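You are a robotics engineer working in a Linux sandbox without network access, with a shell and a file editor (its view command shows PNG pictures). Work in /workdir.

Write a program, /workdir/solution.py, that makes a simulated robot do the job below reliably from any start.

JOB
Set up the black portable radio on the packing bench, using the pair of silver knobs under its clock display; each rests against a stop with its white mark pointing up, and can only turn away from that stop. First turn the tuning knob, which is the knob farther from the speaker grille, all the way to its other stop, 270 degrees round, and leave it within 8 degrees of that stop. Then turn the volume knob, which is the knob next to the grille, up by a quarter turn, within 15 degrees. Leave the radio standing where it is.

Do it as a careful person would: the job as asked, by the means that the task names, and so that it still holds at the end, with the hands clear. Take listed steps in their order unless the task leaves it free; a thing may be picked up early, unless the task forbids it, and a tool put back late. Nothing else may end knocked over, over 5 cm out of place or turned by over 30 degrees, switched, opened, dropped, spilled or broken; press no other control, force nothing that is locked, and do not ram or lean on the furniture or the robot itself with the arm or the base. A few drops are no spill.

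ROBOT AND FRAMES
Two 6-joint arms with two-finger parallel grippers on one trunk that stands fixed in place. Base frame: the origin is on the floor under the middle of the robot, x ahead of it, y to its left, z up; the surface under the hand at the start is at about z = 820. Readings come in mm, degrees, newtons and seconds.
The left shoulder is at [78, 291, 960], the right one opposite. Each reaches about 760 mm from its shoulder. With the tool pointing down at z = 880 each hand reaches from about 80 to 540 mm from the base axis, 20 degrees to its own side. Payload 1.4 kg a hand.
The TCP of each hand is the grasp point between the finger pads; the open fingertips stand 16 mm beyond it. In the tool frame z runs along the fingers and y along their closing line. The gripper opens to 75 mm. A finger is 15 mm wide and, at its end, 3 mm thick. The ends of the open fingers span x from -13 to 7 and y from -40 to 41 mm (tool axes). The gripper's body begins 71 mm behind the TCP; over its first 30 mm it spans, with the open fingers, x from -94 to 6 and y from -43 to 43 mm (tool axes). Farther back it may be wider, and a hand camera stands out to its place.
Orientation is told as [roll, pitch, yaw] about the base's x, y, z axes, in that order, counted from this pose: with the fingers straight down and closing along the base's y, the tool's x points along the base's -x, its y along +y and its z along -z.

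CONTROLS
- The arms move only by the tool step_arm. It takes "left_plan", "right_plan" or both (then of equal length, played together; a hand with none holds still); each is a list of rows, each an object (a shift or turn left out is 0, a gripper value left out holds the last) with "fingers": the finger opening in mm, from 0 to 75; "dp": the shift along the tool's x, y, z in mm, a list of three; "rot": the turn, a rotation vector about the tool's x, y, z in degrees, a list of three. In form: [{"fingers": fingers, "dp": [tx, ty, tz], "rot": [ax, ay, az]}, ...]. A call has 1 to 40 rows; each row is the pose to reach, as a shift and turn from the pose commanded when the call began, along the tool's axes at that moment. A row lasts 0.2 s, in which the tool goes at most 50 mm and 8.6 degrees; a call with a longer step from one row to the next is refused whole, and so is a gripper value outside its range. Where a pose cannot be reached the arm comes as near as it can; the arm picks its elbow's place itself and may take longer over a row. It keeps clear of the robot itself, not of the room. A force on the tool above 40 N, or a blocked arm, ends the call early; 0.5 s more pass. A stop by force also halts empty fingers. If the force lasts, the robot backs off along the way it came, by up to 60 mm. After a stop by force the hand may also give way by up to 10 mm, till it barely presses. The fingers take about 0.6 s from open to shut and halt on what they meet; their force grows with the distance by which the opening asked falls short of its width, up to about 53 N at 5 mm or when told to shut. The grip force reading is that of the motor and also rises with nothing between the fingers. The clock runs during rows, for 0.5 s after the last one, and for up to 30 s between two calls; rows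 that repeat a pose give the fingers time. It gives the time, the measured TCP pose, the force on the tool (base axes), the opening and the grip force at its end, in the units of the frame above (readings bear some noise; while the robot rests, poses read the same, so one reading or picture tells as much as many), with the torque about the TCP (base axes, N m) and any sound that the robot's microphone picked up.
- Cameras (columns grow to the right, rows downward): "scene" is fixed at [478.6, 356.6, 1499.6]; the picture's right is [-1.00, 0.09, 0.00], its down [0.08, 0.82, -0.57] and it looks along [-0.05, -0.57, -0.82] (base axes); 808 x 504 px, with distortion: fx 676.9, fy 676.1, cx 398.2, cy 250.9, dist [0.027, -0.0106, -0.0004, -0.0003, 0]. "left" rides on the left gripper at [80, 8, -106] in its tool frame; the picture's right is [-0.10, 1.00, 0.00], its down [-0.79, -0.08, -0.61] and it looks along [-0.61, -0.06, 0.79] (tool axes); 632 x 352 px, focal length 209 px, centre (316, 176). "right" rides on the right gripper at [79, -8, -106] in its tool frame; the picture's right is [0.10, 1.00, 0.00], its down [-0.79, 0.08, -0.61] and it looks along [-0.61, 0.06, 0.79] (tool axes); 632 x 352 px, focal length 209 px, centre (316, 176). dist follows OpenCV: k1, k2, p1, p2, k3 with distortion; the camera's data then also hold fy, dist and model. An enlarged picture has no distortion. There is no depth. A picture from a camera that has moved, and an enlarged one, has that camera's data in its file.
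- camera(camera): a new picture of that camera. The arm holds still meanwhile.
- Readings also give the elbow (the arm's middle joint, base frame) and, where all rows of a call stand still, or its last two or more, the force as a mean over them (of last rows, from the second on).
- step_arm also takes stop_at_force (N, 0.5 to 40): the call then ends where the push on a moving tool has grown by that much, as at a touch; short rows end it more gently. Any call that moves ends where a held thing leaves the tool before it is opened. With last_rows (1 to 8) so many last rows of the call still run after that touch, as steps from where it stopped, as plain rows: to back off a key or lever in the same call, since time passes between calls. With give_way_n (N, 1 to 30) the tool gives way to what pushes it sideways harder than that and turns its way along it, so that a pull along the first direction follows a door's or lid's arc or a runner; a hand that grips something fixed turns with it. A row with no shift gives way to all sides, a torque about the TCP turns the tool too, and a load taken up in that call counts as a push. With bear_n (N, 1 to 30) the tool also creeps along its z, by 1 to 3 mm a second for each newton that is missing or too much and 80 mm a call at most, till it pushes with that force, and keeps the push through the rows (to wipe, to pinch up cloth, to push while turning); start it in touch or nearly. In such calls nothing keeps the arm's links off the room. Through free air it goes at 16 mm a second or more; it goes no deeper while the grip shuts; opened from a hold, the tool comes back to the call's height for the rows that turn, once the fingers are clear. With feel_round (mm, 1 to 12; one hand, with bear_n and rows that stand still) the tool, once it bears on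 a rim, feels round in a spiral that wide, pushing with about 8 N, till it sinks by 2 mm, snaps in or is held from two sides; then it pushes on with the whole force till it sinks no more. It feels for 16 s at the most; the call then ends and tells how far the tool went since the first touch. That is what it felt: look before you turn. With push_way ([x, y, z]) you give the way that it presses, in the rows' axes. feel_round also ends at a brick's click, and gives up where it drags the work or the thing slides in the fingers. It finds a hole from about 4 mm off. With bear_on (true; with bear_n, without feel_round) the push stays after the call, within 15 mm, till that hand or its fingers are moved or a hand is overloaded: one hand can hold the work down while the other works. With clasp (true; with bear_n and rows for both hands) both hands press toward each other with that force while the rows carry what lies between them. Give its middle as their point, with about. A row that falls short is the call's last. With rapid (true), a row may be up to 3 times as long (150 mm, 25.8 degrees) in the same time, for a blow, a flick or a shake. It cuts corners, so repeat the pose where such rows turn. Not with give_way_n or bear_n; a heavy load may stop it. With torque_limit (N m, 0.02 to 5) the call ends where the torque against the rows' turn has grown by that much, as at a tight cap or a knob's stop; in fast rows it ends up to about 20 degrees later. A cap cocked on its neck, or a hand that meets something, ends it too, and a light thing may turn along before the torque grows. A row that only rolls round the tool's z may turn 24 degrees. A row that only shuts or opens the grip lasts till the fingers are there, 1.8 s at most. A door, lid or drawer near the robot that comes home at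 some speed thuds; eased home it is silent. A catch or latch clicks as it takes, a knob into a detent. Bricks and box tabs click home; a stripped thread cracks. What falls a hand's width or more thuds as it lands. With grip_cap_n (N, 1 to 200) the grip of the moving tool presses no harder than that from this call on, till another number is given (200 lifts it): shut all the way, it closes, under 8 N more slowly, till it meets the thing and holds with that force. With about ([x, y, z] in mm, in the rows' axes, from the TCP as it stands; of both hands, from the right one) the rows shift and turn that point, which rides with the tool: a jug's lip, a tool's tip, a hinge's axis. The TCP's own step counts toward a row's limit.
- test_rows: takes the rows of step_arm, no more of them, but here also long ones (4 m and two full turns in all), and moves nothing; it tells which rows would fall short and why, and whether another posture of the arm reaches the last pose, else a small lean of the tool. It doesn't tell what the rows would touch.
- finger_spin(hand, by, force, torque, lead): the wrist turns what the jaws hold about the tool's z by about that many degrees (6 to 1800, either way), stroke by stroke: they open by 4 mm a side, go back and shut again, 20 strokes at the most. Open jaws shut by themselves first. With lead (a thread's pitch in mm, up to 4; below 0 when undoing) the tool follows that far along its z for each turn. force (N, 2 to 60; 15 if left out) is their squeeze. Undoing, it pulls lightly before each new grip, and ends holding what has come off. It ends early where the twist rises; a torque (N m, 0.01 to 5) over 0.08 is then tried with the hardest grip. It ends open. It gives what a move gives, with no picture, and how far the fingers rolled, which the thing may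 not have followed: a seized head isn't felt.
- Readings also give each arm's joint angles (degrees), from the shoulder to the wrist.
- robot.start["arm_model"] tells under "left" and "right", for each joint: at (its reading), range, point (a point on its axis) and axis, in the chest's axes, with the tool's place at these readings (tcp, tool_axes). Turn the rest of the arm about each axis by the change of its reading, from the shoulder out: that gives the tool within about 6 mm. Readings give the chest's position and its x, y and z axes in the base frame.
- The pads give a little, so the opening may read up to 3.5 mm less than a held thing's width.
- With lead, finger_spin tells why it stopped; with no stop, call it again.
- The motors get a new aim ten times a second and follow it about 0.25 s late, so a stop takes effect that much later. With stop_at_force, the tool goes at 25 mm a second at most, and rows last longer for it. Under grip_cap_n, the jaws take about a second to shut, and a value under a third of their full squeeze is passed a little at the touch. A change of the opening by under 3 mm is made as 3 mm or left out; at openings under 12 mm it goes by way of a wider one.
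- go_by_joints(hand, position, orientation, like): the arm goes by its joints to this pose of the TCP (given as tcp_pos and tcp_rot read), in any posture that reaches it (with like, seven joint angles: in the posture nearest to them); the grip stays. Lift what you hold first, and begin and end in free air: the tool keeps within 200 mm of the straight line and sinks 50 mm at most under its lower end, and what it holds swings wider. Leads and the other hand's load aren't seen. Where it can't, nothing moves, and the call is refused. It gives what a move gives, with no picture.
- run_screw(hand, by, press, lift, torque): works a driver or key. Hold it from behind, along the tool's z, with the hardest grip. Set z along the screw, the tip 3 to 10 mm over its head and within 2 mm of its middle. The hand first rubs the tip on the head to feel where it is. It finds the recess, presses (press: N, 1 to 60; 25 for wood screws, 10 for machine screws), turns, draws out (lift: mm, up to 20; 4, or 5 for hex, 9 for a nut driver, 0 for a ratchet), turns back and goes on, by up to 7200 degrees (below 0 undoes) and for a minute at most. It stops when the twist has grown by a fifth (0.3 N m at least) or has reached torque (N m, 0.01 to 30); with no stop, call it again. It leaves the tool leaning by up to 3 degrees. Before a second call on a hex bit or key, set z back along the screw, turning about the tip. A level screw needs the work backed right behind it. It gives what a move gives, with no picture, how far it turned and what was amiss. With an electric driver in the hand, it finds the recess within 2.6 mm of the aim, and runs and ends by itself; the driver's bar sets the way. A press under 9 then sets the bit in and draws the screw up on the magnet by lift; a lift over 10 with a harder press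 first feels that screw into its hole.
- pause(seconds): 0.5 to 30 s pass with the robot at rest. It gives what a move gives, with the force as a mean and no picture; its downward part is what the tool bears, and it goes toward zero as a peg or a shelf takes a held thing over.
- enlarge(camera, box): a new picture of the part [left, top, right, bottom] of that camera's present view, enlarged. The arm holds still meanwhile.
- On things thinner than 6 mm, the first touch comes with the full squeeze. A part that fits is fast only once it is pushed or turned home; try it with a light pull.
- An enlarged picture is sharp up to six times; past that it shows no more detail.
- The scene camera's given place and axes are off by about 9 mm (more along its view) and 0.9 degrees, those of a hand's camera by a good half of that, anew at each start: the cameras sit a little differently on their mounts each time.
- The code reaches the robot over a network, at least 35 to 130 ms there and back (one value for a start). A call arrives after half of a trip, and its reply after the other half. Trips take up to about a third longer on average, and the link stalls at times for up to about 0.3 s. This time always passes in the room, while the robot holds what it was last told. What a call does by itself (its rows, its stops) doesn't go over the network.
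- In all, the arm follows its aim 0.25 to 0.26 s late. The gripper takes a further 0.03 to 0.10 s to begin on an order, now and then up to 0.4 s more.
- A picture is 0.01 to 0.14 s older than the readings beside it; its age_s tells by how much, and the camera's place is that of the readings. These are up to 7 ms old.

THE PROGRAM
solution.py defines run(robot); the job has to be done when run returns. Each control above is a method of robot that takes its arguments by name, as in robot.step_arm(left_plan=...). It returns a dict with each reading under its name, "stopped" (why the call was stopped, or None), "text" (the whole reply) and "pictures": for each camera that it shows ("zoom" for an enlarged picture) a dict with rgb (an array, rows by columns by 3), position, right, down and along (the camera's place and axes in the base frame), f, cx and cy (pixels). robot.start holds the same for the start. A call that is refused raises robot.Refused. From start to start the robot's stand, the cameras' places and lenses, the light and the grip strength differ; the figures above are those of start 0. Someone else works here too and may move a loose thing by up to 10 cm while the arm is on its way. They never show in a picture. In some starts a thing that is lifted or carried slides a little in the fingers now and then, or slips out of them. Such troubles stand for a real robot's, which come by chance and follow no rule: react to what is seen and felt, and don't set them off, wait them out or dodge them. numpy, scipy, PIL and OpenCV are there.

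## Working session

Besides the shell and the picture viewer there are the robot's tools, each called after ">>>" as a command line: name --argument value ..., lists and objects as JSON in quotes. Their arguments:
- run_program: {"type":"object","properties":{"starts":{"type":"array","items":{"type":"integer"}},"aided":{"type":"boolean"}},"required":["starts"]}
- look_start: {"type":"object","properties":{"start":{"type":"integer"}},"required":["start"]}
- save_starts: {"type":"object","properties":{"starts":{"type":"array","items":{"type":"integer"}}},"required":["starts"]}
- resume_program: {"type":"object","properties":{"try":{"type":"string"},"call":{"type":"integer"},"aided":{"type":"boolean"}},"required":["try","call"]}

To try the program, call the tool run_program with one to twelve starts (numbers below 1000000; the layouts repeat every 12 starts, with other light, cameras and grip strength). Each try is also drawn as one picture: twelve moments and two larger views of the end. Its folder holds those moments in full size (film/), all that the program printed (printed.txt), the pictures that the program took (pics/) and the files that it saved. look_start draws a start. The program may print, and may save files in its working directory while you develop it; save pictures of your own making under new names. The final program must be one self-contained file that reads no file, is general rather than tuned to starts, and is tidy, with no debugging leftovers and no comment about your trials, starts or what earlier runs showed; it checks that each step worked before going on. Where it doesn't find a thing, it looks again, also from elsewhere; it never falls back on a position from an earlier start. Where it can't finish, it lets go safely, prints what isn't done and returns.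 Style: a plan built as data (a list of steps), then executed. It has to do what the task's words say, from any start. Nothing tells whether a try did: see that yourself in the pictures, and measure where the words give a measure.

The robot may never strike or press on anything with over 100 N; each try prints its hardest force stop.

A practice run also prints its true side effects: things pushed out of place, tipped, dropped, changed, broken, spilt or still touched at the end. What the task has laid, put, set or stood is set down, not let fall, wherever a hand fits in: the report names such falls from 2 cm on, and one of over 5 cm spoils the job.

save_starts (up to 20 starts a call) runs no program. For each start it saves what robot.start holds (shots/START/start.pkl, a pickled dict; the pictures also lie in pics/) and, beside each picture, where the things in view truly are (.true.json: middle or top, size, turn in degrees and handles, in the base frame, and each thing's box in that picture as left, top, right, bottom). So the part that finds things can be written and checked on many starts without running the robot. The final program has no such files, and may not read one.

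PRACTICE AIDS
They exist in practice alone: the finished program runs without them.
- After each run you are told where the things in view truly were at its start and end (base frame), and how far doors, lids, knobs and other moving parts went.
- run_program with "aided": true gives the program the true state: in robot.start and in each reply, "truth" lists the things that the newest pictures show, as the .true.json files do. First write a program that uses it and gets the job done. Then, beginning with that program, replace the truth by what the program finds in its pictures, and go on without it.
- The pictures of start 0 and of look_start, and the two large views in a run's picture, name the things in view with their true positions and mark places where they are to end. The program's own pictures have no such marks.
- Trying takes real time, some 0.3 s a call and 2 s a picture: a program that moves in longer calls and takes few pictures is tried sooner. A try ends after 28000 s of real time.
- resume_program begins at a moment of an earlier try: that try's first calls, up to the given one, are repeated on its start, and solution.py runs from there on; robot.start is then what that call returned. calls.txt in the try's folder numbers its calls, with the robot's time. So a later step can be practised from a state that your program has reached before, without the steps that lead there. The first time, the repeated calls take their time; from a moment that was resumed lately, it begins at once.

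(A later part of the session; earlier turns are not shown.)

```bash
cd /workdir; cat > dev/kin.py <<'E'
import pickle, numpy as np
from scipy.spatial.transform import Rotation as Rot
from scipy.optimize import least_squares
R0=np.diag([-1.,1,-1])
def load(i): return pickle.load(open(f'/workdir/shots/{i}/start.pkl','rb'))
def fk(m,q,pts=False):
    R=np.eye(3);t=np.zeros(3);P=[]
    for k in range(7):
        a=np.array(m['axis'][k]);p=np.array(m['point'][k])
        P.append(R@p+t+[0,0,960])
        if not a.any(): continue
        r=Rot.from_rotvec(a/np.linalg.norm(a)*np.radians(q[k]-m['at'][k])).as_matrix()
        t=t+R@(p-r@p);R=R@r
    out=R@np.array(m['tcp'])+t+[0,0,960],R@np.array(m['tool_axes']).T
    return out+(P,) if pts else out
def ik(m,p,R,q0):
    idx=[0,1,3,4,5,6]
    def f(x):
        q=np.zeros(7);q[idx]=x
        a,b=fk(m,q)
        return np.r_[a-p,200*Rot.from_matrix(b@R.T).as_rotvec()]
    rg=np.array(m['range'])[idx]
    r=least_squares(f,np.clip(np.array(q0)[idx],rg[:,0]+.1,rg[:,1]-.1),bounds=(rg[:,0],rg[:,1]))
    q=np.zeros(7);q[idx]=r.x
    return q,np.linalg.norm(r.fun)
def grip(theta,phi,yaw=0):
    return Rot.from_euler('z',yaw,degrees=True).as_matrix()@Rot.from_euler('x',phi,degrees=True).as_matrix()@Rot.from_euler('y',-(90-theta),degrees=True).as_matrix()@R0
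if __name__=='__main__':
    np.set_printoptions(precision=0,suppress=True,linewidth=150)
    s=load(0)
    for hand in ['right','left']:
      m=s['arm_model'][hand]
      for k in [(395,-49),(495,-49),(445,48)]:
        print(hand,k)
        q=m['at']
        for phi in [-60,-45,-30,0,30,45,60]:
            q,e=ik(m,np.array([*k,876.]),grip(30,phi),q)
            print('  ',phi,q,round(e,1),fk(m,q,True)[2][3:6])
E
python3 dev/kin.py
python3 - <<'E'
import pickle, numpy as np, cv2
s=pickle.load(open('/workdir/shots/3/start.pkl','rb'))
im=s['pictures']['scene']['rgb']
a=cv2.resize(im[150:420,230:620],None,fx=3,fy=3,interpolation=cv2.INTER_CUBIC)
cv2.imwrite('/workdir/dev/a.png',a[...,::-1])
E
```

```text
right (395, -49)
   -60 [ 59.  41.   0. 100.  23. 165.  10.] 0.0 [array([ 159., -135., 1160.]), array([ 262.,   38., 1008.]), array([292.,  88., 948.])]
   -45 [ 58.  33.   0. 107.  14. 157.  14.] 0.0 [array([ 148., -160., 1180.]), array([ 256.,   10., 1029.]), array([292.,  67., 978.])]
   -30 [ 56.  26.   0. 115.   6. 149.  19.] 0.0 [array([ 137., -187., 1197.]), array([ 250.,  -22., 1043.]), array([ 292.,   39., 1003.])]
   0 [ 50.  15.   0. 131. -14. 131.  31.] 0.0 [array([ 116., -234., 1215.]), array([ 237.,  -91., 1046.]), array([ 290.,  -29., 1027.])]
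   30 [ 42.  11.   0. 146. -39. 113.  45.] 0.0 [array([ 113., -253., 1219.]), array([ 224., -153., 1016.]), array([ 287.,  -97., 1016.])]
   45 [ 38.  15.   0. 152. -56. 105.  55.] 0.0 [array([ 130., -246., 1215.]), array([ 219., -177.,  989.]), array([ 284., -126.,  998.])]
   60 [ 34.  24.   0. 156. -76.  98.  65.] 0.0 [array([ 166., -227., 1201.]), array([ 214., -194.,  955.]), array([ 281., -148.,  975.])]
right (495, -49)
   -60 [ 49.  48.   0.  91.  -4. 159. -20.] 0.0 [array([ 203., -137., 1136.]), array([339.,  17., 989.]), array([392.,  77., 964.])]
   -45 [ 47.  43.   0.  95.  -0. 151.  -6.] 0.0 [array([ 195., -155., 1154.]), array([ 339.,   -0., 1016.]), array([393.,  58., 989.])]
   -30 [ 45.  37.   0. 100.  -2. 142.   4.] 0.0 [array([ 186., -174., 1171.]), array([ 336.,  -25., 1033.]), array([ 393.,   31., 1009.])]
   0 [ 39.  27.   0. 114. -15. 123.  22.] 0.0 [array([ 170., -212., 1194.]), array([ 327.,  -86., 1041.]), array([ 391.,  -34., 1029.])]
   30 [ 31.  25.   0. 127. -35. 104.  40.] 0.0 [array([ 171., -233., 1200.]), array([ 316., -144., 1014.]), array([ 388., -100., 1016.])]
   45 [ 28.  27.   0. 132. -48.  95.  51.] 0.0 [array([ 184., -234., 1195.]), array([ 312., -167.,  988.]), array([ 385., -128.,  999.])]
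   60 [ 25.  33.   0. 135. -63.  88.  63.] 0.0 [array([ 208., -231., 1182.]), array([ 308., -184.,  955.]), array([ 382., -150.,  975.])]
right (445, 48)
   -60 [ 60.  66.   0.  51.  49. 165.  13.] 0.0 [array([ 191.,  -74., 1067.]), array([ 314.,  138., 1009.]), array([342., 186., 946.])]
   -45 [ 59.  56.   0.  66.  36. 157.  17.] 0.0 [array([ 184.,  -96., 1108.]), array([ 308.,  109., 1030.]), array([342., 165., 977.])]
   -30 [ 57.  47.   0.  78.  23. 150.  22.] 0.0 [array([ 176., -120., 1139.]), array([ 302.,   77., 1045.]), array([ 341.,  137., 1001.])]
   0 [ 53.  34.   0. 101.  -1. 134.  33.] 0.0 [array([ 161., -167., 1179.]), array([ 291.,    5., 1048.]), array([ 339.,   70., 1026.])]
   30 [ 48.  28.   0. 120. -29. 118.  49.] 0.0 [array([ 157., -194., 1193.]), array([ 279.,  -60., 1017.]), array([ 336.,    2., 1015.])]
   45 [ 45.  29.   0. 127. -44. 111.  58.] 0.0 [array([ 166., -194., 1190.]), array([274., -86., 990.]), array([334., -27., 998.])]
   60 [ 43.  34.   0. 132. -61. 106.  68.] 0.0 [array([ 183., -186., 1178.]), array([ 270., -105.,  956.]), array([331., -50., 975.])]
left (395, -49)
   -60 [ 49.  30.   0. 140. -65. 112.  69.] 0.0 [array([ 161.,  185., 1188.]), array([226., 110., 956.]), array([280.,  48., 975.])]
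   -45 [ 51.  25.   0. 135. -46. 117.  60.] 0.0 [array([ 142.,  199., 1200.]), array([230.,  90., 991.]), array([283.,  25., 998.])]
   -30 [ 54.  23.   0. 128. -29. 123.  52.] 0.0 [array([ 133.,  201., 1203.]), array([ 235.,   63., 1019.]), array([ 285.,   -5., 1015.])]
   0 [ 59.  29.   0. 108.   1. 138.  39.] 0.0 [array([ 137.,  173., 1191.]), array([ 247.,   -7., 1052.]), array([ 288.,  -74., 1024.])]
   30 [ 63.  44.   0.  84.  30. 152.  31.] 0.0 [array([ 153.,  120., 1151.]), array([ 260.,  -85., 1049.]), array([ 290., -142.,  996.])]
   45 [ 64.  54.   0.  69.  47. 159.  30.] 0.0 [array([ 162.,   91., 1117.]), array([ 267., -123., 1035.]), array([ 290., -170.,  969.])]
   60 [ 65.  67.   0.  50.  69. 165.  32.] 0.0 [array([ 171.,   62., 1065.]), array([ 276., -160., 1010.]), array([ 290., -190.,  933.])]
left (495, -49)
   -60 [ 38.  39.   0. 121. -55. 101.  66.] 0.0 [array([ 207.,  186., 1166.]), array([317., 100., 955.]), array([381.,  50., 975.])]
   -45 [ 40.  35.   0. 117. -40. 107.  56.] 0.0 [array([ 191.,  190., 1176.]), array([320.,  81., 989.]), array([384.,  27., 998.])]
   -30 [ 43.  34.   0. 110. -26. 114.  46.] 0.0 [array([ 183.,  186., 1179.]), array([ 325.,   56., 1016.]), array([ 387.,   -1., 1016.])]
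   0 [ 48.  40.   0.  91.  -1. 130.  29.] 0.0 [array([ 186.,  159., 1163.]), array([ 336.,   -7., 1046.]), array([ 390.,  -68., 1027.])]
   30 [ 53.  53.   0.  69.  21. 147.  14.] 0.0 [array([ 200.,  116., 1118.]), array([ 346.,  -74., 1040.]), array([ 392., -135., 1005.])]
   45 [ 54.  62.   0.  56.  30. 155.   7.] 0.0 [array([ 207.,   95., 1086.]), array([ 350., -103., 1025.]), array([ 393., -162.,  983.])]
   60 [ 55.  70.   0.  44.  37. 163.  -3.] 0.0 [array([ 212.,   79., 1049.]), array([ 353., -125., 1002.]), array([ 393., -183.,  955.])]
left (445, 48)
   -60 [ 29.  28.   0. 146. -70.  93.  64.] 0.0 [array([ 186.,  229., 1193.]), array([260., 188., 955.]), array([332., 148., 975.])]
   -45 [ 32.  21.   0. 142. -53.  99.  53.] 0.0 [array([ 157.,  238., 1206.]), array([265., 171., 988.]), array([335., 126., 999.])]
   -30 [ 36.  18.   0. 137. -38. 108.  43.] 0.0 [array([ 142.,  240., 1211.]), array([ 270.,  147., 1015.]), array([ 338.,   98., 1016.])]
   0 [ 44.  21.   0. 123. -15. 127.  26.] 0.0 [array([ 142.,  221., 1207.]), array([ 281.,   88., 1043.]), array([ 341.,   31., 1028.])]
   30 [ 50.  31.   0. 109.  -0. 145.  11.] 0.0 [array([ 161.,  180., 1186.]), array([ 292.,   24., 1037.]), array([ 342.,  -36., 1007.])]
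   45 [ 52.  37.   0. 102.   5. 154.   2.] 0.0 [array([ 171.,  157., 1170.]), array([ 297.,   -4., 1022.]), array([343., -63., 985.])]
   60 [ 54.  44.   0.  97.   5. 163.  -8.] 0.0 [array([ 180.,  137., 1151.]), array([299., -24., 998.]), array([343., -84., 958.])]
```

View /workdir/dev/a.png

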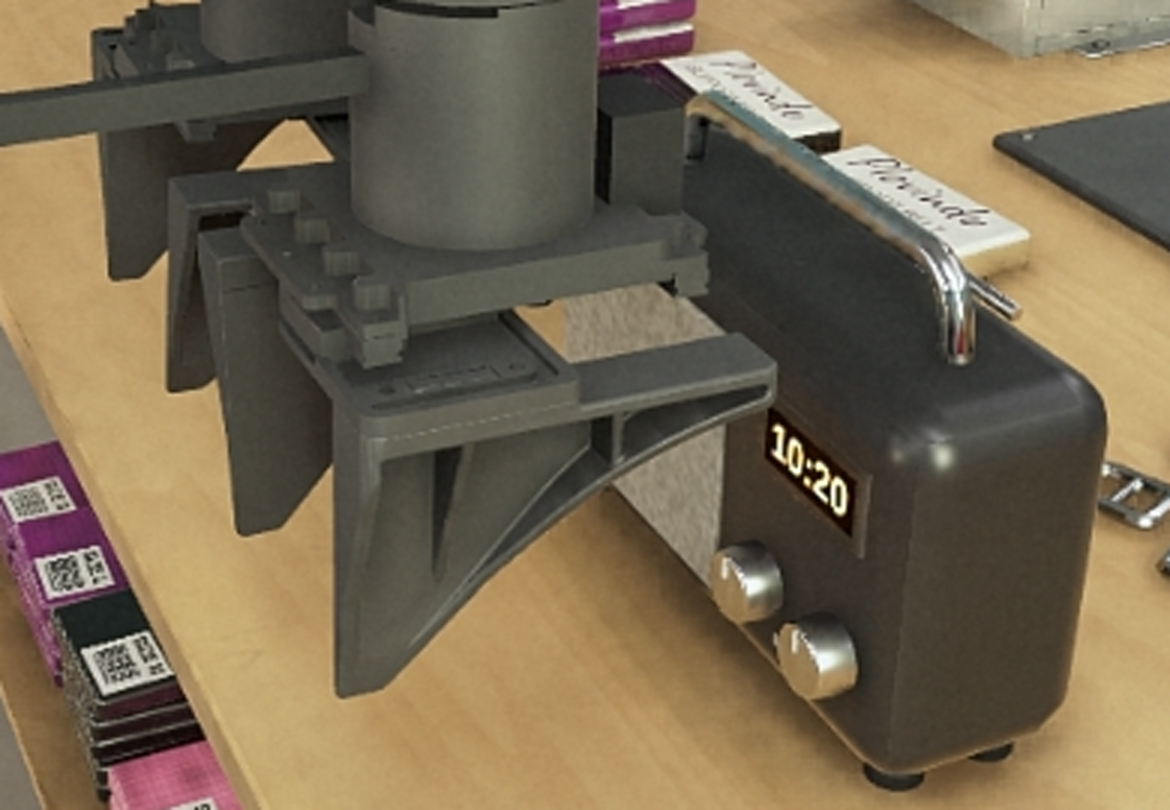

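```bash
cd /workdir; cat > dev/lib0.py <<'E'
import pickle, numpy as np, cv2
from scipy.spatial.transform import Rotation as Rot
np.set_printoptions(precision=1,suppress=True,linewidth=170)
R0=np.diag([-1.,1,-1])
def rot(ax,a): return Rot.from_euler(ax,a,degrees=True).as_matrix()
def grip(theta,phi,yaw=0): return rot('z',yaw)@rot('x',phi)@rot('y',theta-90)@R0
LOG=[]
class Arm:
    def __init__(s,robot,side):
        s.robot=robot;s.side=side;s.last=robot.start
        s.p,s.R=s.meas()
    def meas(s):
        return np.array(s.last[s.side+'_tcp_pos']),rot('xyz',s.last[s.side+'_tcp_rot'])@R0
    def rows(s,p,R,fingers=None,mm=30,deg=6,hold=1):
        dp=s.R.T@(np.array(p)-s.p);rv=Rot.from_matrix(s.R.T@R).as_rotvec(degrees=True)
        n=int(max(1,np.ceil(np.linalg.norm(dp)/mm),np.ceil(np.linalg.norm(rv)/deg)))
        rows=[{'dp':list(dp*k/n),'rot':list(rv*k/n)} for k in list(range(1,n+1))+[n]*hold]
        if fingers is not None:
            for r in rows: r['fingers']=fingers
        return rows
    def play(s,rows,tag='',**kw):
        r=s.robot.step_arm(**{s.side+'_plan':rows},**kw);s.last=r
        l=rows[-1]
        s.p=s.p+s.R@np.array(l.get('dp',[0,0,0]));s.R=s.R@Rot.from_rotvec(l.get('rot',[0,0,0]),degrees=True).as_matrix()
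        s.note(tag,r)
        return r
    def note(s,tag,r):
        p,R=s.meas()
        print(tag,'t',r['time'],'cmd',s.p,'err',p-s.p,Rot.from_matrix(R@s.R.T).as_rotvec(degrees=True),'F',r[s.side+'_force'],'T',r[s.side+'_ft_torque'],'w',r[s.side+'_width'],r[s.side+'_grip_force'],'q',r[s.side+'_joint angles'],r['stopped'],list(r.get('pictures',{})))
        LOG.append((tag,r))
    def go(s,p,R,tag='',fingers=None,mm=30,deg=6,**kw):
        return s.play(s.rows(p,R,fingers,mm,deg),tag,**kw)
def snap(robot,cam,tag,box=None):
    r=robot.camera(camera=cam) if box is None else robot.enlarge(camera=cam,box=box)
    LOG.append((tag,r));return r
def truth(robot,name):
    t=robot.start['truth']
    if isinstance(t,dict): t=t.get('things',t)
    return [x for x in t if x['name']==name][0]
def save(): pickle.dump(LOG,open('log.pkl','wb'))
E
cat > dev/e1.py <<'E'
def run(robot):
    try:
        print(str(robot.start['truth'])[:300])
        L=Arm(robot,'left');A=Arm(robot,'right')
        k=np.array(truth(robot,'radio tuning knob')['centre'])
        r=L.go([250,340,1050],R0,'park')
        print(r['text'])
        A.go([250,-80,1000],R0,'back')
        rows=A.rows([280,-30,940],grip(35,0))
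        print(robot.test_rows(right_plan=rows)['text'])
        A.play(rows,'view')
        r=snap(robot,'right','view');print(r['text']);snap(robot,'scene','view')
        A.go(k+[-80,20,20],grip(30,0),'near')
        snap(robot,'right','near');snap(robot,'scene','near')
        r=snap(robot,'right','nearz',[236,100,396,220]);print(r['text'],{a:(b.shape if a=='rgb' else b) for a,b in r['pictures']['zoom'].items()})
        A.go(k+[-50,0,5],grip(30,0),'near2',fingers=44)
        snap(robot,'right','near2');snap(robot,'scene','near2')
        snap(robot,'right','near2z',[236,100,396,220])
        for ph in (-40,40):
            A.go(k+[-50,0,5],grip(30,ph),f'ph{ph}')
            snap(robot,'right',f'ph{ph}');snap(robot,'scene',f'ph{ph}')
            snap(robot,'right',f'ph{ph}z',[236,100,396,220])
        A.go(k+[-50,0,5],grip(30,0),'shut',fingers=0)
        snap(robot,'right','shutz',[236,100,396,220])
    finally: save()
E
cat dev/lib0.py dev/e1.py > solution.py
```

```text
(no output)
```

>>> run_program --starts '[1]' --aided true

```text
start 1: the program ran to its end; ended at 18 s after 24 calls; force stops 0; side effects: none; picture: runs/002_start1/film.png
truly, at the start (base frame, mm): radio tuning knob middle [401.0, -49.0, 876.0], turned to 0.0 degrees (shut 0.0, open 270.0); radio volume knob middle [401.0, -2.0, 876.0], turned to 0.0 degrees (shut 0.0, open 270.0); radio middle [452.0, 50.0, 916.0], turned -90.0 degrees; tagging gun middle [422.0, -420.0, 835.0], turned -70.0 degrees; tagging gun trigger middle [380.0, -416.0, 835.0], slid to -0.0 (shut 0.0, open 14.0); belt buckle middle [620.0, -70.0, 824.0], turned -55.0 degrees; belt buckle middle [620.0, 50.0, 824.0], turned -69.0 degrees; belt buckle middle [620.0, -10.0, 824.0], turned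 -62.0 degrees; belt pack middle [620.0, 310.0, 831.0], turned -85.0 degrees; belt buckle middle [680.0, -70.0, 824.0], turned -76.0 degrees; belt buckle middle [680.0, 50.0, 824.0], turned -90.0 degrees; belt buckle middle [680.0, -10.0, 824.0], turned -83.0 degrees
truly, at the end (base frame, mm): radio tuning knob middle [401.0, -49.0, 876.0], turned to 0.0 degrees (shut 0.0, open 270.0); radio volume knob middle [401.0, -2.0, 876.0], turned to 0.0 degrees (shut 0.0, open 270.0); radio middle [452.0, 50.0, 916.0], turned -90.0 degrees; belt buckle middle [620.0, -70.0, 824.0], turned -55.0 degrees; belt buckle middle [620.0, -10.0, 824.0], turned -62.0 degrees; belt buckle middle [620.0, 50.0, 824.0], turned -69.0 degrees; belt buckle middle [680.0, -70.0, 824.0], turned -76.0 degrees; belt buckle middle [680.0, -10.0, 824.0], turned -83.0 degrees; tagging gun middle [422.0, -420.0, 835.0], turned -70.0 degrees; belt buckle middle [680.0, 50.0, 824.0], turned -90.0 degrees; tagging gun trigger middle [380.0, -416.0, 835.0], slid to -0.0 (shut 0.0, open 14.0); belt pack middle [620.0, 310.0, 831.0], turned -85.0 degrees
truly, parts that move: radio tuning knob turns from 0 (shut) to 270 (open) degrees: 0 at the start, 0 to 0 on the way, 0 at the end; radio volume knob turns from 0 (shut) to 270 (open) degrees: 0 at the start, 0 to 0 on the way, 0 at the end; tagging gun trigger slides from 0 (shut) to 14 (open) mm: -0 at the start, -0 to -0 on the way, -0 at the end
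16.5] [ 0.5 -0.5 -0.1] F [3.0, -0.1, 0.0] T [0.04, -0.05, 0.02] w 75.0 0.1 q [2.9, -3.9, 0.0, 96.1, 87.4, 90.5, 2.8] None []
time: 2.0
left_tcp_pos: [266.8, 289.3, 1033.5]
left_tcp_rot: [0.5, -0.5, -0.1]
left_force: [3.0, -0.1, 0.0]
left_ft_torque: [0.04, -0.05, 0.02]
left_width: 75.0
left_grip_force: 0.1
left_joint angles: [2.9, -3.9, 0.0, 96.1, 87.4, 90.5, 2.8]
left_elbow: [62.0, 300.1, 1223.0]
left hand out of reach, approached as far as the arm can: row 7 (row 7: joint 4 at its end (1 is at the shoulder); short by 28.0 mm and 0.0 degrees)
right_tcp_pos: [308.9, -123.5, 987.6]
right_tcp_rot: [0.4, 0.1, 0.1]
right_force: [-0.4, -1.0, 0.5]
right_ft_torque: [-0.01, -0.01, 0.0]
right_width: 75.0
right_grip_force: 0.1
right_joint angles: [30.9, 15.2, 0.0, 85.6, 79.1, 89.6, 30.7]
right_elbow: [137.0, -253.9, 1214.8]
left joints allow a turn about the tool's z of: [60.0, -50.0]
chest position: [-0.1, 0.2, 960.2]
chest axes: [[1.0, 0.0, 0.0], [0.0, 1.0, 0.0], [0.0, 0.0, 1.0]]
back t 3.4 cmd [ 250.  -80. 1000.] err [ 0.1 -0.  -1.3] [0.1 0.4 0.1] F [5.5, 4.4, 2.9] T [0.04, 0.08, -0.05] w 75.0 0.0 q [43.1, 11.1, 0.0, 88.3, 80.9, 89.6, 42.9] None []
every row is in reach
view t 6.2 cmd [280. -30. 940.] err [0.  0.8 2.7] [0.9 0.3 0.1] F [-0.1, 1.0, 1.5] T [0.01, 0.05, 0.02] w 75.0 0.1 q [67.8, -0.7, 0.0, 124.0, 27.8, 138.8, 54.9] None []
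taken
near t 7.7 cmd [321. -29. 896.] err [-2.6  2.4  3.1] [ 0.8 -0.   0.3] F [-0.7, 0.6, 2.3] T [0.0, 0.05, 0.01] w 75.0 0.0 q [63.3, 6.6, 0.0, 132.0, 2.9, 140.2, 44.9] None []
2.93 times; it has an f, cx and cy of its own {'position': array([186.7, -33.5, 883. ]), 'right': array([-0.1,  1. , -0.1]), 'down': array([-0.1,  0.1,  1. ]), 'along': array([1. , 0.1, 0.1]), 'f': 613.7, 'cx': 316.0, 'cy': 222.9, 'age_s': 0.105, 'rgb': (352, 632, 3)}
near2 t 9.1 cmd [351. -49. 881.] err [1.3 1.7 3.3] [ 0.4 -0.4 -0.2] F [-1.0, 1.5, 2.3] T [-0.04, -0.02, -0.02] w 44.0 0.0 q [56.1, 8.7, 0.0, 135.5, -8.7, 136.2, 36.8] None []
ph-40 t 11.5 cmd [351. -49. 881.] err [ 0.  -0.6 -0.3] [0.8 0.3 0.1] F [-0.8, -5.8, 1.0] T [0.09, 0.05, 0.03] w 44.0 0.1 q [62.6, 27.6, 0.0, 112.0, 23.5, 155.8, 28.2] None []
ph40 t 15.4 cmd [351. -49. 881.] err [1.  1.1 2.9] [-0.4 -0.5  0.2] F [-0.1, 0.6, 2.7] T [-0.07, 0.04, -0.02] w 44.0 0.1 q [45.8, 5.5, 0.0, 157.1, -48.3, 113.5, 53.7] None []
shut t 17.8 cmd [351. -49. 881.] err [-0.6 -0.3  0.2] [ 0.7  0.1 -0.1] F [-1.3, -3.2, -0.7] T [0.09, -0.02, 0.04] w 0.0 42.7 q [56.0, 8.5, 0.0, 136.2, -8.9, 135.6, 37.1] None []
```

```bash
cd /workdir; ls -R runs/002_start1 | head -70; head -5 runs/002_start1/printed.txt; cat > dev/show.py <<'E'
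import pickle,sys,numpy as np,cv2
def montage(items,out,cols=2,W=None):
    ims=[]
    for tag,im in items:
        im=np.ascontiguousarray(im)
        if W: im=cv2.resize(im,(W,int(im.shape[0]*W/im.shape[1])),interpolation=cv2.INTER_AREA)
        cv2.putText(im,tag,(6,18),0,.6,(255,0,0),2);ims.append(im)
    h=max(i.shape[0] for i in ims);w=max(i.shape[1] for i in ims)
    rows=(len(ims)+cols-1)//cols
    m=np.zeros((rows*h,cols*w,3),np.uint8)
    for k,i in enumerate(ims): m[k//cols*h:k//cols*h+i.shape[0],k%cols*w:k%cols*w+i.shape[1]]=i
    cv2.imwrite(out,m[...,::-1])
if __name__=='__main__':
    L=pickle.load(open(sys.argv[1]+'/log.pkl','rb'))
    hand=[(t,p['rgb'][::-1,::-1]) for t,r in L for c,p in r.get('pictures',{}).items() if c!='scene']
    sc=[(t,p['rgb']) for t,r in L for c,p in r.get('pictures',{}).items() if c=='scene']
    if hand: montage(hand,'/workdir/dev/a.png')
    if sc: montage(sc,'/workdir/dev/b.png')
E
python3 dev/show.py runs/002_start1
```

```text
runs/002_start1:
calls.txt
film
film.png
log.pkl
pics
printed.txt
solution.py

runs/002_start1/film:
00_0s.png
01_6s.png
02_6s.png
03_6s.png
04_8s.png
05_8s.png
06_9s.png
07_9s.png
08_12s.png
09_16s.png
10_16s.png
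11_18s.png

runs/002_start1/pics:
000_left.json
000_left.png
000_right.json
000_right.png
000_scene.json
000_scene.png
006_right.json
006_right.png
007_scene.json
007_scene.png
009_right.json
009_right.png
010_scene.json
010_scene.png
011_zoom.json
011_zoom.png
013_right.json
013_right.png
014_scene.json
014_scene.png
015_zoom.json
015_zoom.png
017_right.json
017_right.png
018_scene.json
018_scene.png
019_zoom.json
019_zoom.png
021_right.json
021_right.png
022_scene.json
022_scene.png
023_zoom.json
023_zoom.png
025_zoom.json
025_zoom.png
[{'name': 'radio tuning knob', 'centre': [401.0, -49.0, 876.0], 'handles': [[399.0, -49.0, 876.0]], 'moves': 'turns', 'axis': [1.0, 0.0, 0.0], 'pivot': [409.0, -49.0, 876.0], 'now': 0.0, 'shut_open': [0.0, 270.0]}, {'name': 'radio volume knob', 'centre': [401.0, -2.0, 876.0], 'handles': [[399.0, -2.
park t 2.0 cmd [ 250.  340. 1050.] err [ 16.8 -50.7 -16.5] [ 0.5 -0.5 -0.1] F [3.0, -0.1, 0.0] T [0.04, -0.05, 0.02] w 75.0 0.1 q [2.9, -3.9, 0.0, 96.1, 87.4, 90.5, 2.8] None []
time: 2.0
left_tcp_pos: [266.8, 289.3, 1033.5]
left_tcp_rot: [0.5, -0.5, -0.1]
```

View /workdir/dev/a.png

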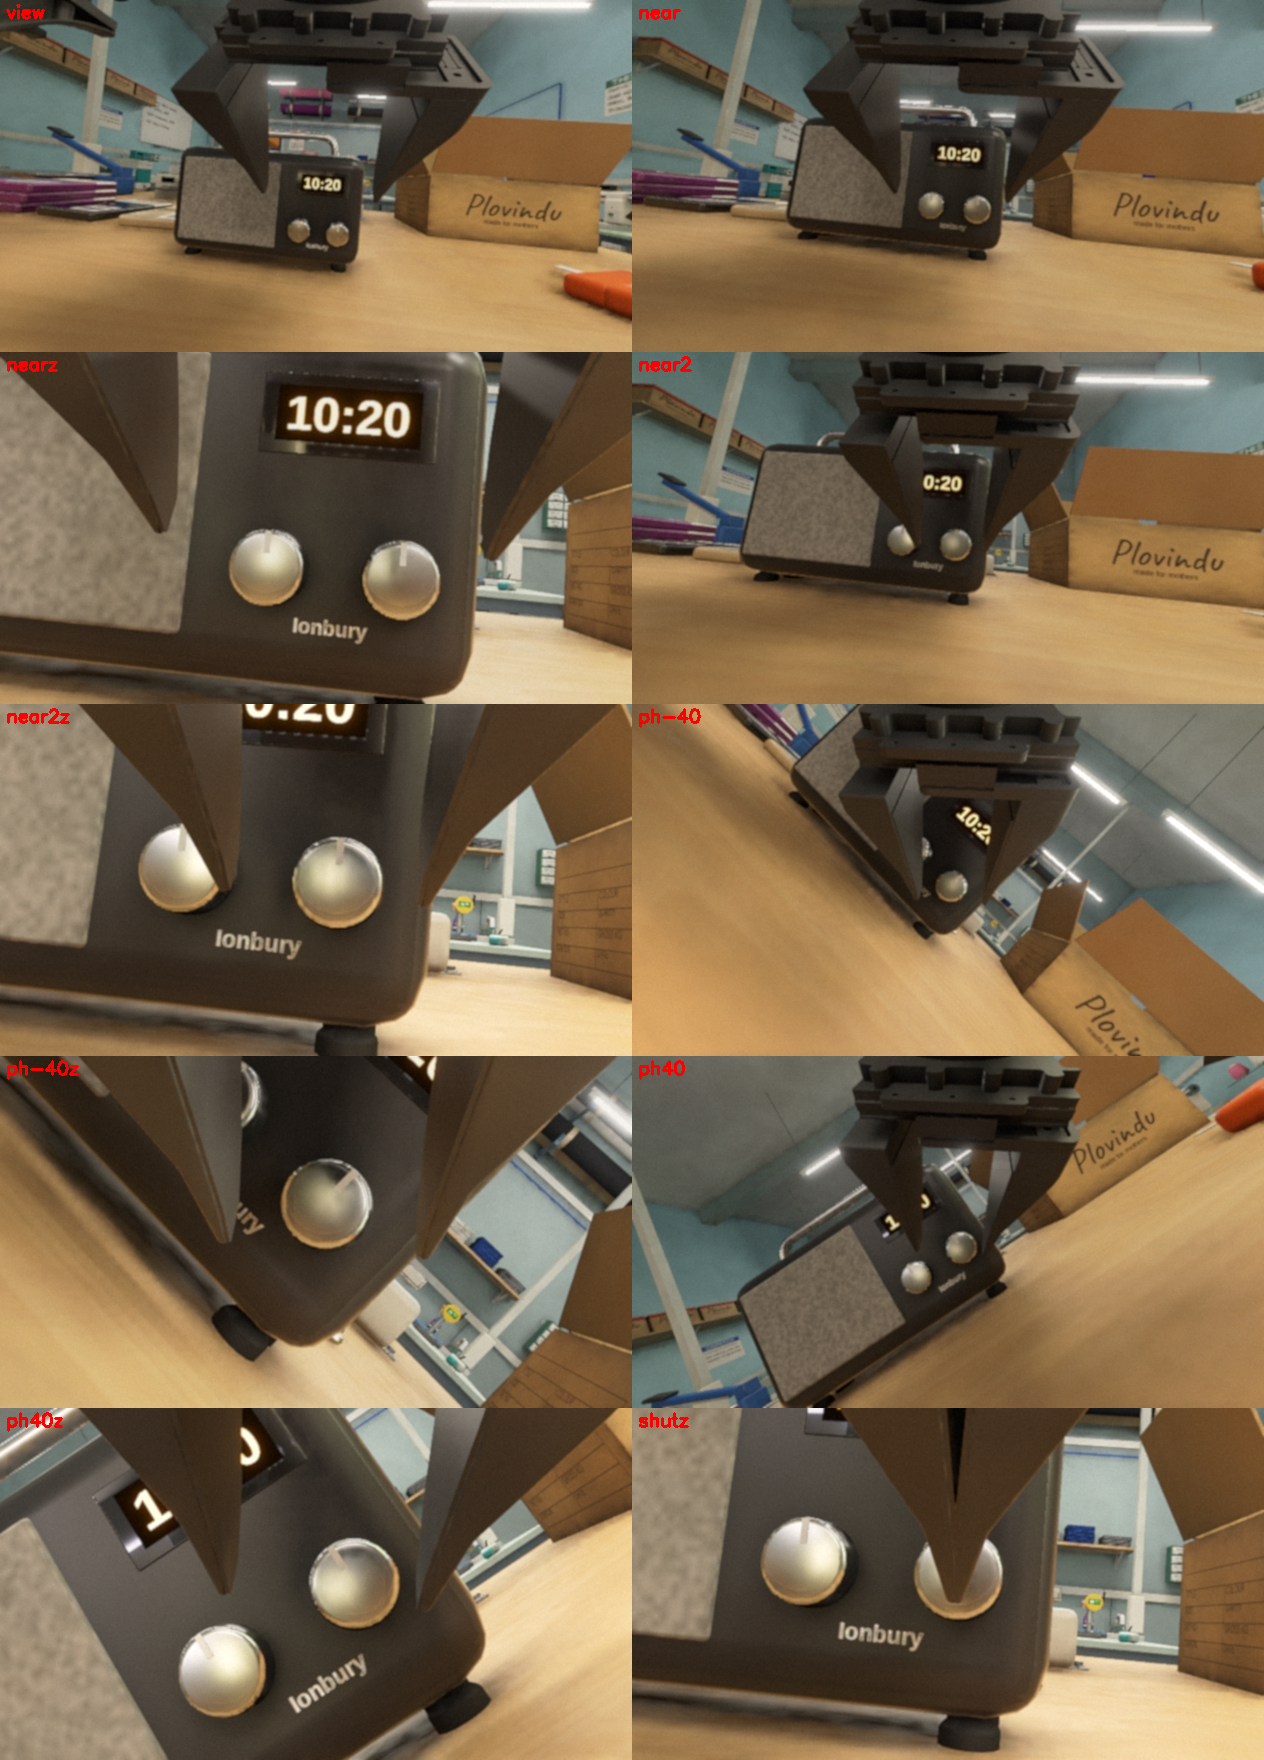

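View /workdir/dev/b.png

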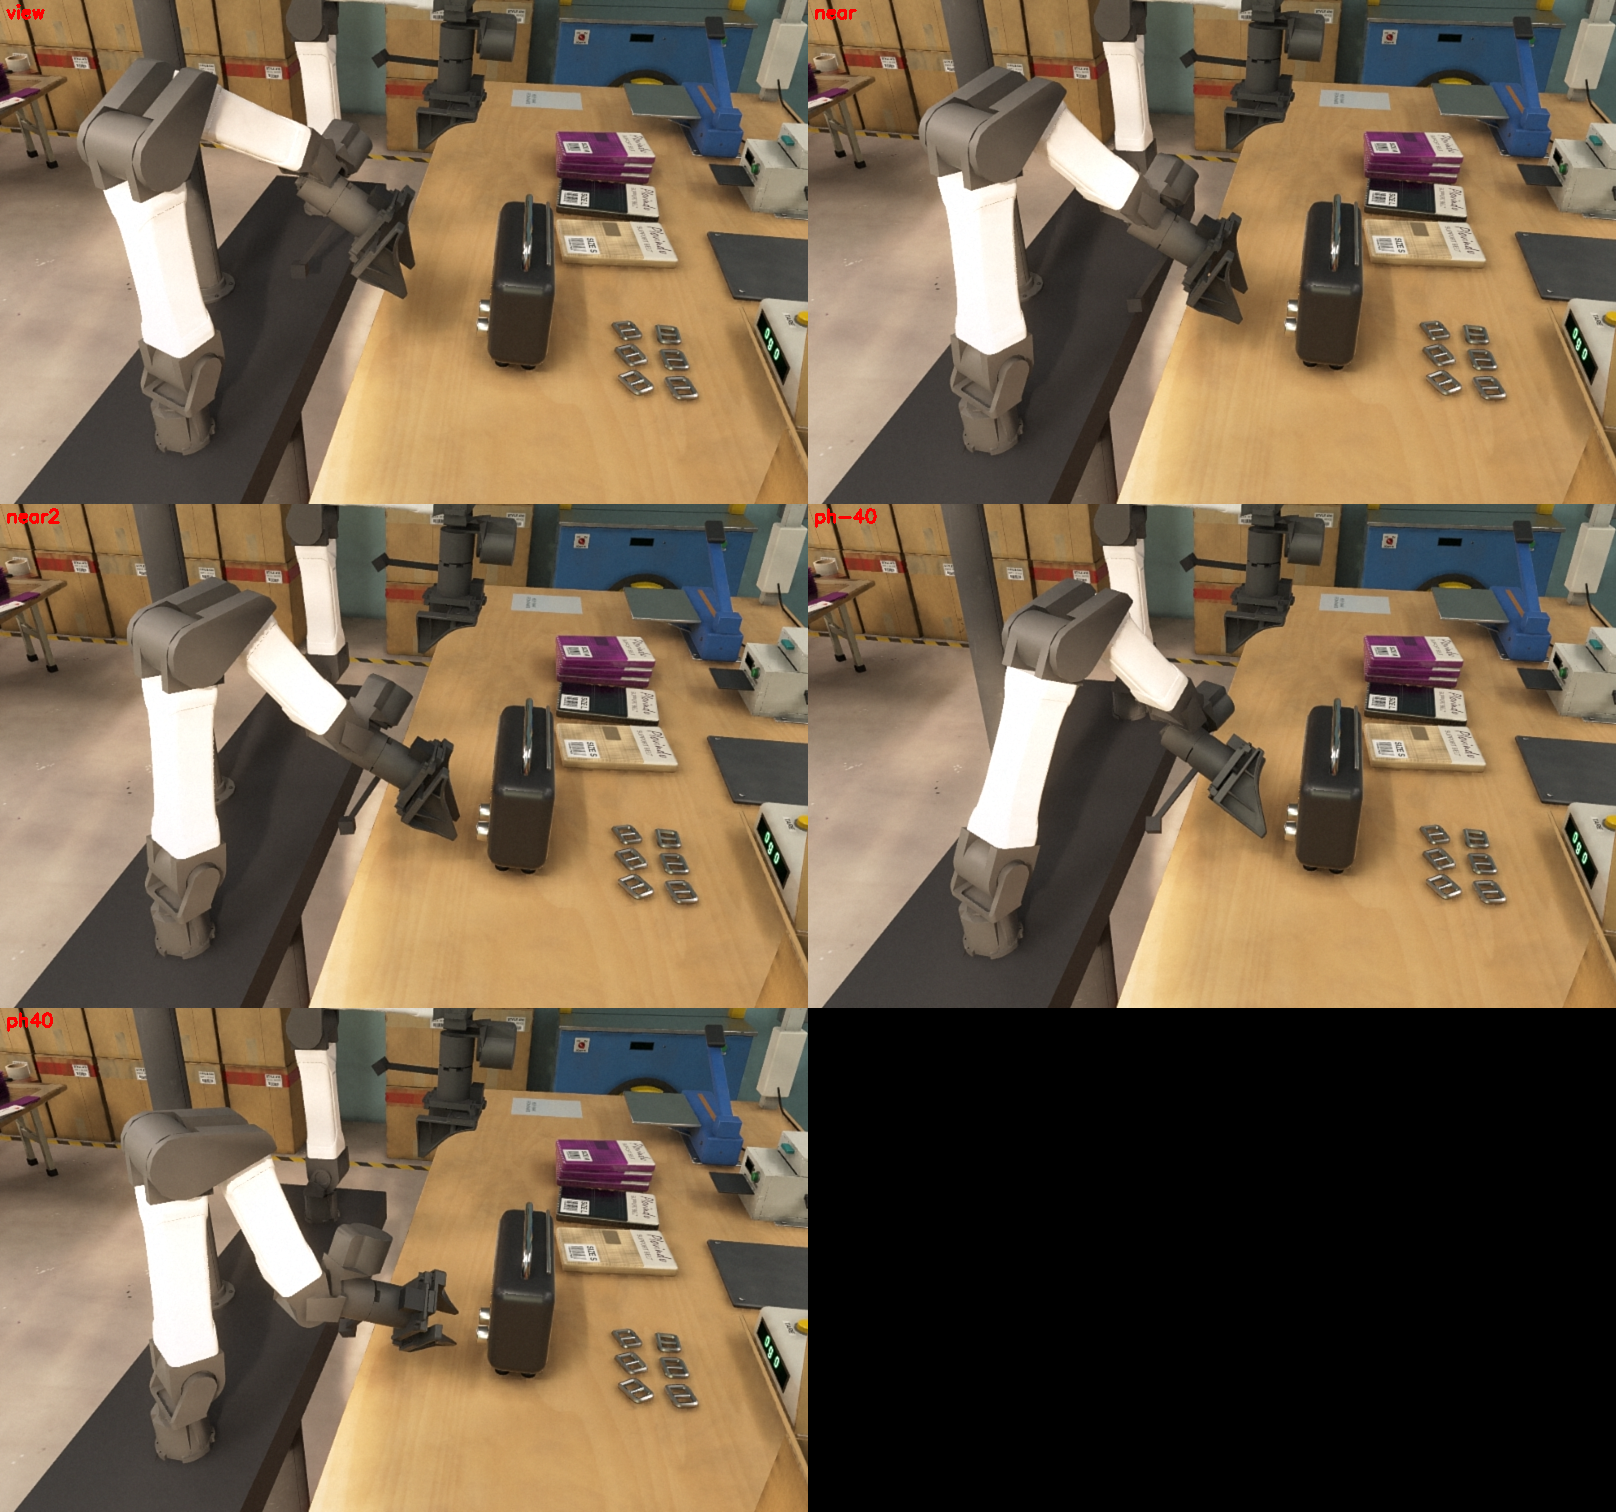

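```bash
cd /workdir; python3 - <<'E'
import pickle,numpy as np,cv2
np.set_printoptions(precision=4,suppress=True,linewidth=170)
from scipy.spatial.transform import Rotation as Rot
R0=np.diag([-1.,1,-1])
L=pickle.load(open('runs/002_start1/log.pkl','rb'))
for t,r in L:
    for c,p in r.get('pictures',{}).items():
        if c=='scene': continue
        print(t,c,[k for k in r if k not in('pictures','text')][:4],p['f'],p['cx'],p['cy'],p['position'],p['along'])
last=None
for t,r in L:
    if 'right_tcp_pos' in r: last=r
    for c,p in r.get('pictures',{}).items():
        if c=='scene': continue
        R=Rot.from_euler('xyz',last['right_tcp_rot'],degrees=True).as_matrix()@R0
        print(t,R.T@(p['position']-last['right_tcp_pos']),R.T@p['right'],R.T@p['down'],R.T@p['along'])
d={t:r for t,r in L if r.get('pictures') and 'scene' not in r['pictures']}
a=d['near2z']['pictures']['zoom']['rgb'][::-1,::-1]
b=d['shutz']['pictures']['zoom']['rgb'][::-1,::-1]
cv2.imwrite('dev/a.png',np.vstack([cv2.resize(x[90:260,110:470],None,fx=3.5,fy=3.5,interpolation=cv2.INTER_CUBIC) for x in (a,b)])[...,::-1])
E
```

```text
view right ['stopped', 'taken', 'truth'] 209.2 316.0 176.0 [147.4 -35.7 938.3] [0.9973 0.0602 0.0419]
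near right ['stopped', 'taken', 'truth'] 209.2 316.0 176.0 [186.7 -33.5 883. ] [0.9892 0.0627 0.1322]
nearz zoom ['stopped', '2.93 times; it has an f, cx and cy of its own', 'truth'] 613.7 316.0 222.9 [186.7 -33.5 883. ] [0.9892 0.0627 0.1322]
near2 right ['stopped', 'taken', 'truth'] 209.2 316.0 176.0 [220.6 -53.2 866.9] [0.9887 0.055  0.1394]
near2z zoom ['stopped', '2.93 times; it has an f, cx and cy of its own', 'truth'] 613.7 316.0 222.9 [220.6 -53.2 866.9] [0.9887 0.055  0.1394]
ph-40 right ['stopped', 'taken', 'truth'] 209.2 316.0 176.0 [219.3 -64.6 873.4] [0.9895 0.1322 0.0592]
ph-40z zoom ['stopped', '2.93 times; it has an f, cx and cy of its own', 'truth'] 613.7 316.0 222.9 [219.3 -64.6 873.4] [0.9895 0.1323 0.0592]
ph40 right ['stopped', 'taken', 'truth'] 209.2 316.0 176.0 [220.3 -42.9 865.1] [ 0.9884 -0.0339  0.1477]
ph40z zoom ['stopped', '2.93 times; it has an f, cx and cy of its own', 'truth'] 613.7 316.0 222.9 [220.3 -42.9 865.1] [ 0.9884 -0.0339  0.1477]
shutz zoom ['stopped', '2.93 times; it has an f, cx and cy of its own', 'truth'] 613.7 316.0 222.9 [218.7 -55.5 865. ] [0.9897 0.0561 0.1313]
view [  80.1195   -6.325  -105.7603] [0.0976 0.9951 0.001 ] [-0.7866  0.0778 -0.6126] [-0.6096  0.059   0.7905]
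near [  79.7146   -6.4673 -106.0918] [0.0978 0.9952 0.0002] [-0.7875  0.0776 -0.6114] [-0.6084  0.0596  0.7913]
nearz [  79.7146   -6.4673 -106.0918] [0.0979 0.9952 0.0002] [-0.7875  0.0777 -0.6114] [-0.6084  0.0596  0.7913]
near2 [  80.1206   -6.5346 -105.9266] [0.0978 0.9952 0.    ] [-0.787   0.0774 -0.612 ] [-0.609   0.0598  0.7909]
near2z [  80.1206   -6.5346 -105.9266] [0.0979 0.9952 0.0001] [-0.787   0.0775 -0.612 ] [-0.609   0.0598  0.7909]
ph-40 [  79.3319   -6.3332 -106.2521] [ 0.0976  0.9953 -0.0001] [-0.7867  0.0771 -0.6125] [-0.6097  0.0599  0.7905]
ph-40z [  79.3319   -6.3332 -106.2521] [ 0.0976  0.9952 -0.0002] [-0.7866  0.077  -0.6126] [-0.6097  0.06    0.7904]
ph40 [  80.7861   -7.0129 -105.5829] [ 0.0974  0.9952 -0.0002] [-0.7874  0.0769 -0.6117] [-0.6087  0.0596  0.7911]
ph40z [  80.7861   -7.0129 -105.5829] [ 0.0974  0.9952 -0.0002] [-0.7874  0.0769 -0.6117] [-0.6087  0.0596  0.7911]
shutz [  79.9769   -6.602  -105.8578] [0.098  0.9952 0.0009] [-0.7869  0.0781 -0.612 ] [-0.6092  0.0592  0.7908]
```

View /workdir/dev/a.png

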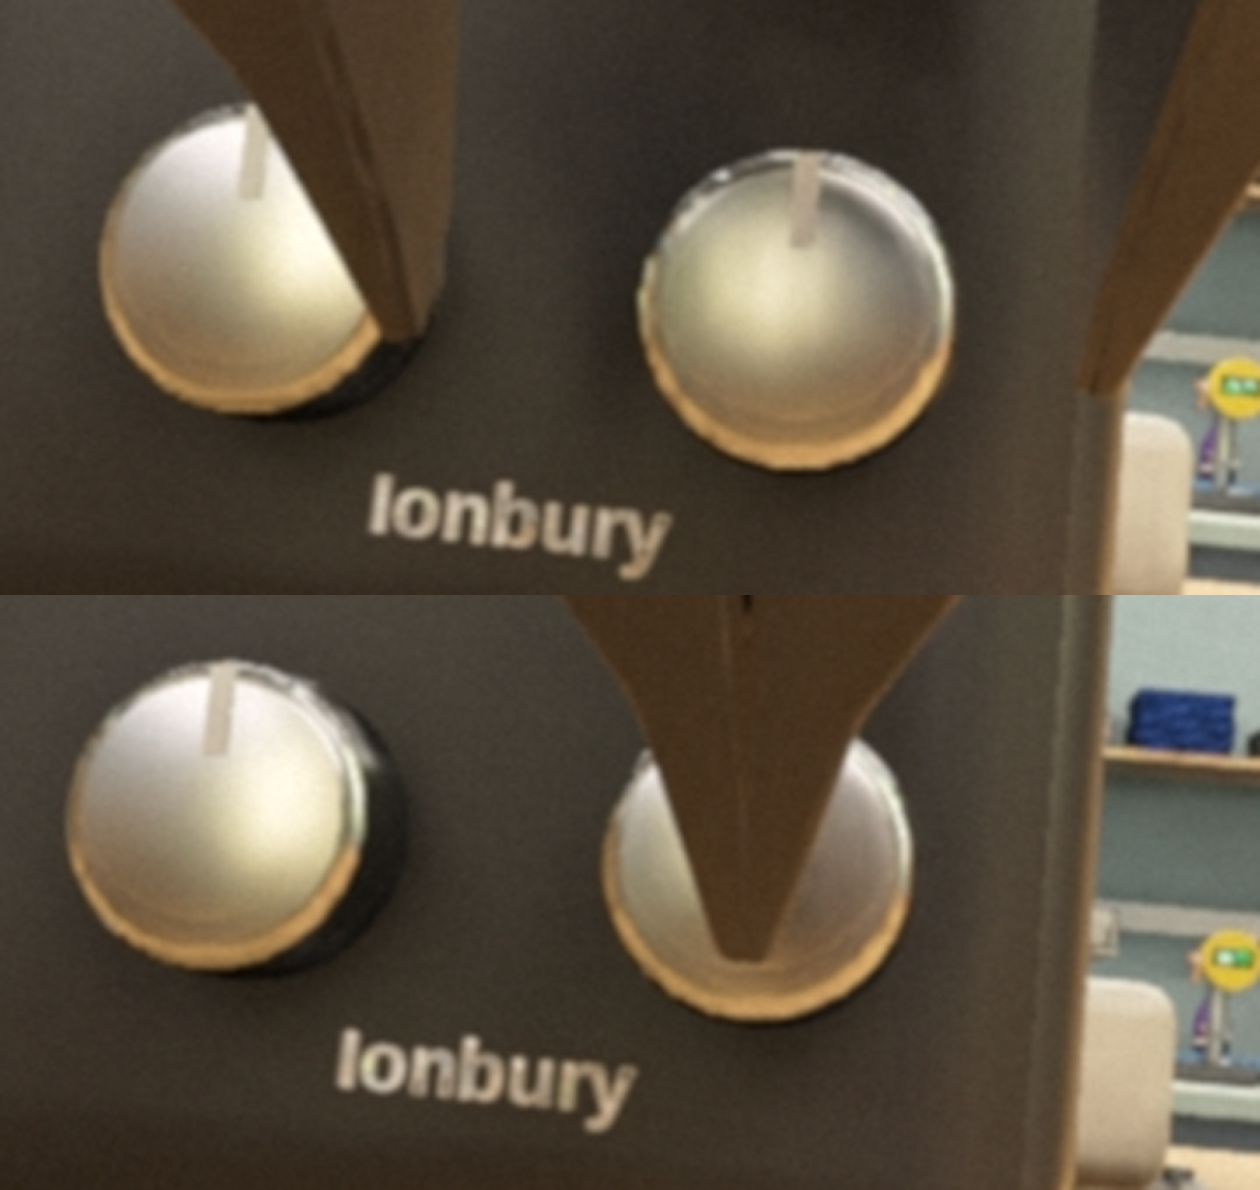

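```bash
cd /workdir; python3 - <<'E'
import pickle,numpy as np,cv2,sys
sys.path.insert(0,'dev')
from show import montage
np.set_printoptions(precision=3,suppress=True,linewidth=170)
from scipy.spatial.transform import Rotation as Rot
R0=np.diag([-1.,1,-1])
items=[]
for i in range(20):
    s=pickle.load(open(f'shots/{i}/start.pkl','rb'))
    p=s['pictures']['right']
    R=Rot.from_euler('xyz',s['right_tcp_rot'],degrees=True).as_matrix()@R0
    c=R.T@(p['position']-s['right_tcp_pos']);M=np.array([R.T@p[k] for k in('right','down','along')])
    print(i,c,M[0],M[2],p['f'],p['cx'],p['cy'],p.get('dist'))
    im=cv2.resize(p['rgb'][110:230,226:426],None,fx=2,fy=2,interpolation=cv2.INTER_CUBIC)
    for y in(-37.5,37.5):
        v=M@(np.array([7,y,16])-c);u=v[:2]/v[2]*p['f']+[p['cx'],p['cy']]
        cv2.circle(im,(int((u[0]-226)*2),int((u[1]-110)*2)),2,(0,255,0),-1)
    items.append((str(i),im))
montage(items,'dev/a.png',4)
E
```

```text
0 [  79.77    -9.103 -105.424] [0.097 0.995 0.001] [-0.609  0.059  0.791] 209.2 316.0 176.0 None
1 [  79.698   -6.723 -105.811] [0.098 0.995 0.   ] [-0.608  0.06   0.791] 209.2 316.0 176.0 None
2 [  80.      -6.662 -105.749] [ 0.096  0.995 -0.001] [-0.61  0.06  0.79] 209.2 316.0 176.0 None
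3 [  79.16    -6.876 -105.728] [ 0.099  0.995 -0.002] [-0.608  0.063  0.791] 209.2 316.0 176.0 None
4 [  80.302   -9.424 -105.528] [0.098 0.995 0.001] [-0.609  0.059  0.791] 209.2 316.0 176.0 None
5 [  78.88    -6.806 -105.73 ] [0.099 0.995 0.001] [-0.608  0.06   0.791] 209.2 316.0 176.0 None
6 [  79.203   -9.129 -105.769] [0.097 0.995 0.   ] [-0.609  0.059  0.791] 209.2 316.0 176.0 None
7 [  80.96    -8.385 -105.555] [ 0.098  0.995 -0.   ] [-0.611  0.06   0.79 ] 209.2 316.0 176.0 None
8 [  80.686   -7.201 -106.153] [ 0.097  0.995 -0.   ] [-0.609  0.059  0.791] 209.2 316.0 176.0 None
9 [  80.573   -7.586 -105.797] [0.098 0.995 0.001] [-0.611  0.059  0.79 ] 209.2 316.0 176.0 None
10 [  81.043   -7.337 -105.854] [ 0.097  0.995 -0.001] [-0.608  0.06   0.791] 209.2 316.0 176.0 None
11 [  78.7   -8.6 -105.7] [ 0.099  0.995 -0.001] [-0.61   0.061  0.79 ] 209.2 316.0 176.0 None
12 [  79.518   -6.443 -105.448] [ 0.097  0.995 -0.001] [-0.609  0.06   0.791] 209.2 316.0 176.0 None
13 [  78.196   -7.176 -105.567] [0.097 0.995 0.   ] [-0.609  0.059  0.791] 209.2 316.0 176.0 None
14 [  79.487   -6.501 -105.648] [0.098 0.995 0.001] [-0.609  0.059  0.791] 209.2 316.0 176.0 None
15 [  80.429   -6.156 -105.411] [ 0.098  0.995 -0.001] [-0.61   0.061  0.79 ] 209.2 316.0 176.0 None
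16 [  80.5     -6.918 -105.716] [ 0.098  0.995 -0.   ] [-0.61  0.06  0.79] 209.2 316.0 176.0 None
17 [  80.386   -7.471 -105.827] [0.098 0.995 0.   ] [-0.608  0.059  0.792] 209.2 316.0 176.0 None
18 [  78.842   -6.593 -105.28 ] [ 0.098  0.995 -0.001] [-0.609  0.061  0.791] 209.2 316.0 176.0 None
19 [  82.292   -7.531 -104.507] [ 0.097  0.995 -0.   ] [-0.609  0.059  0.791] 209.2 316.0 176.0 None
```

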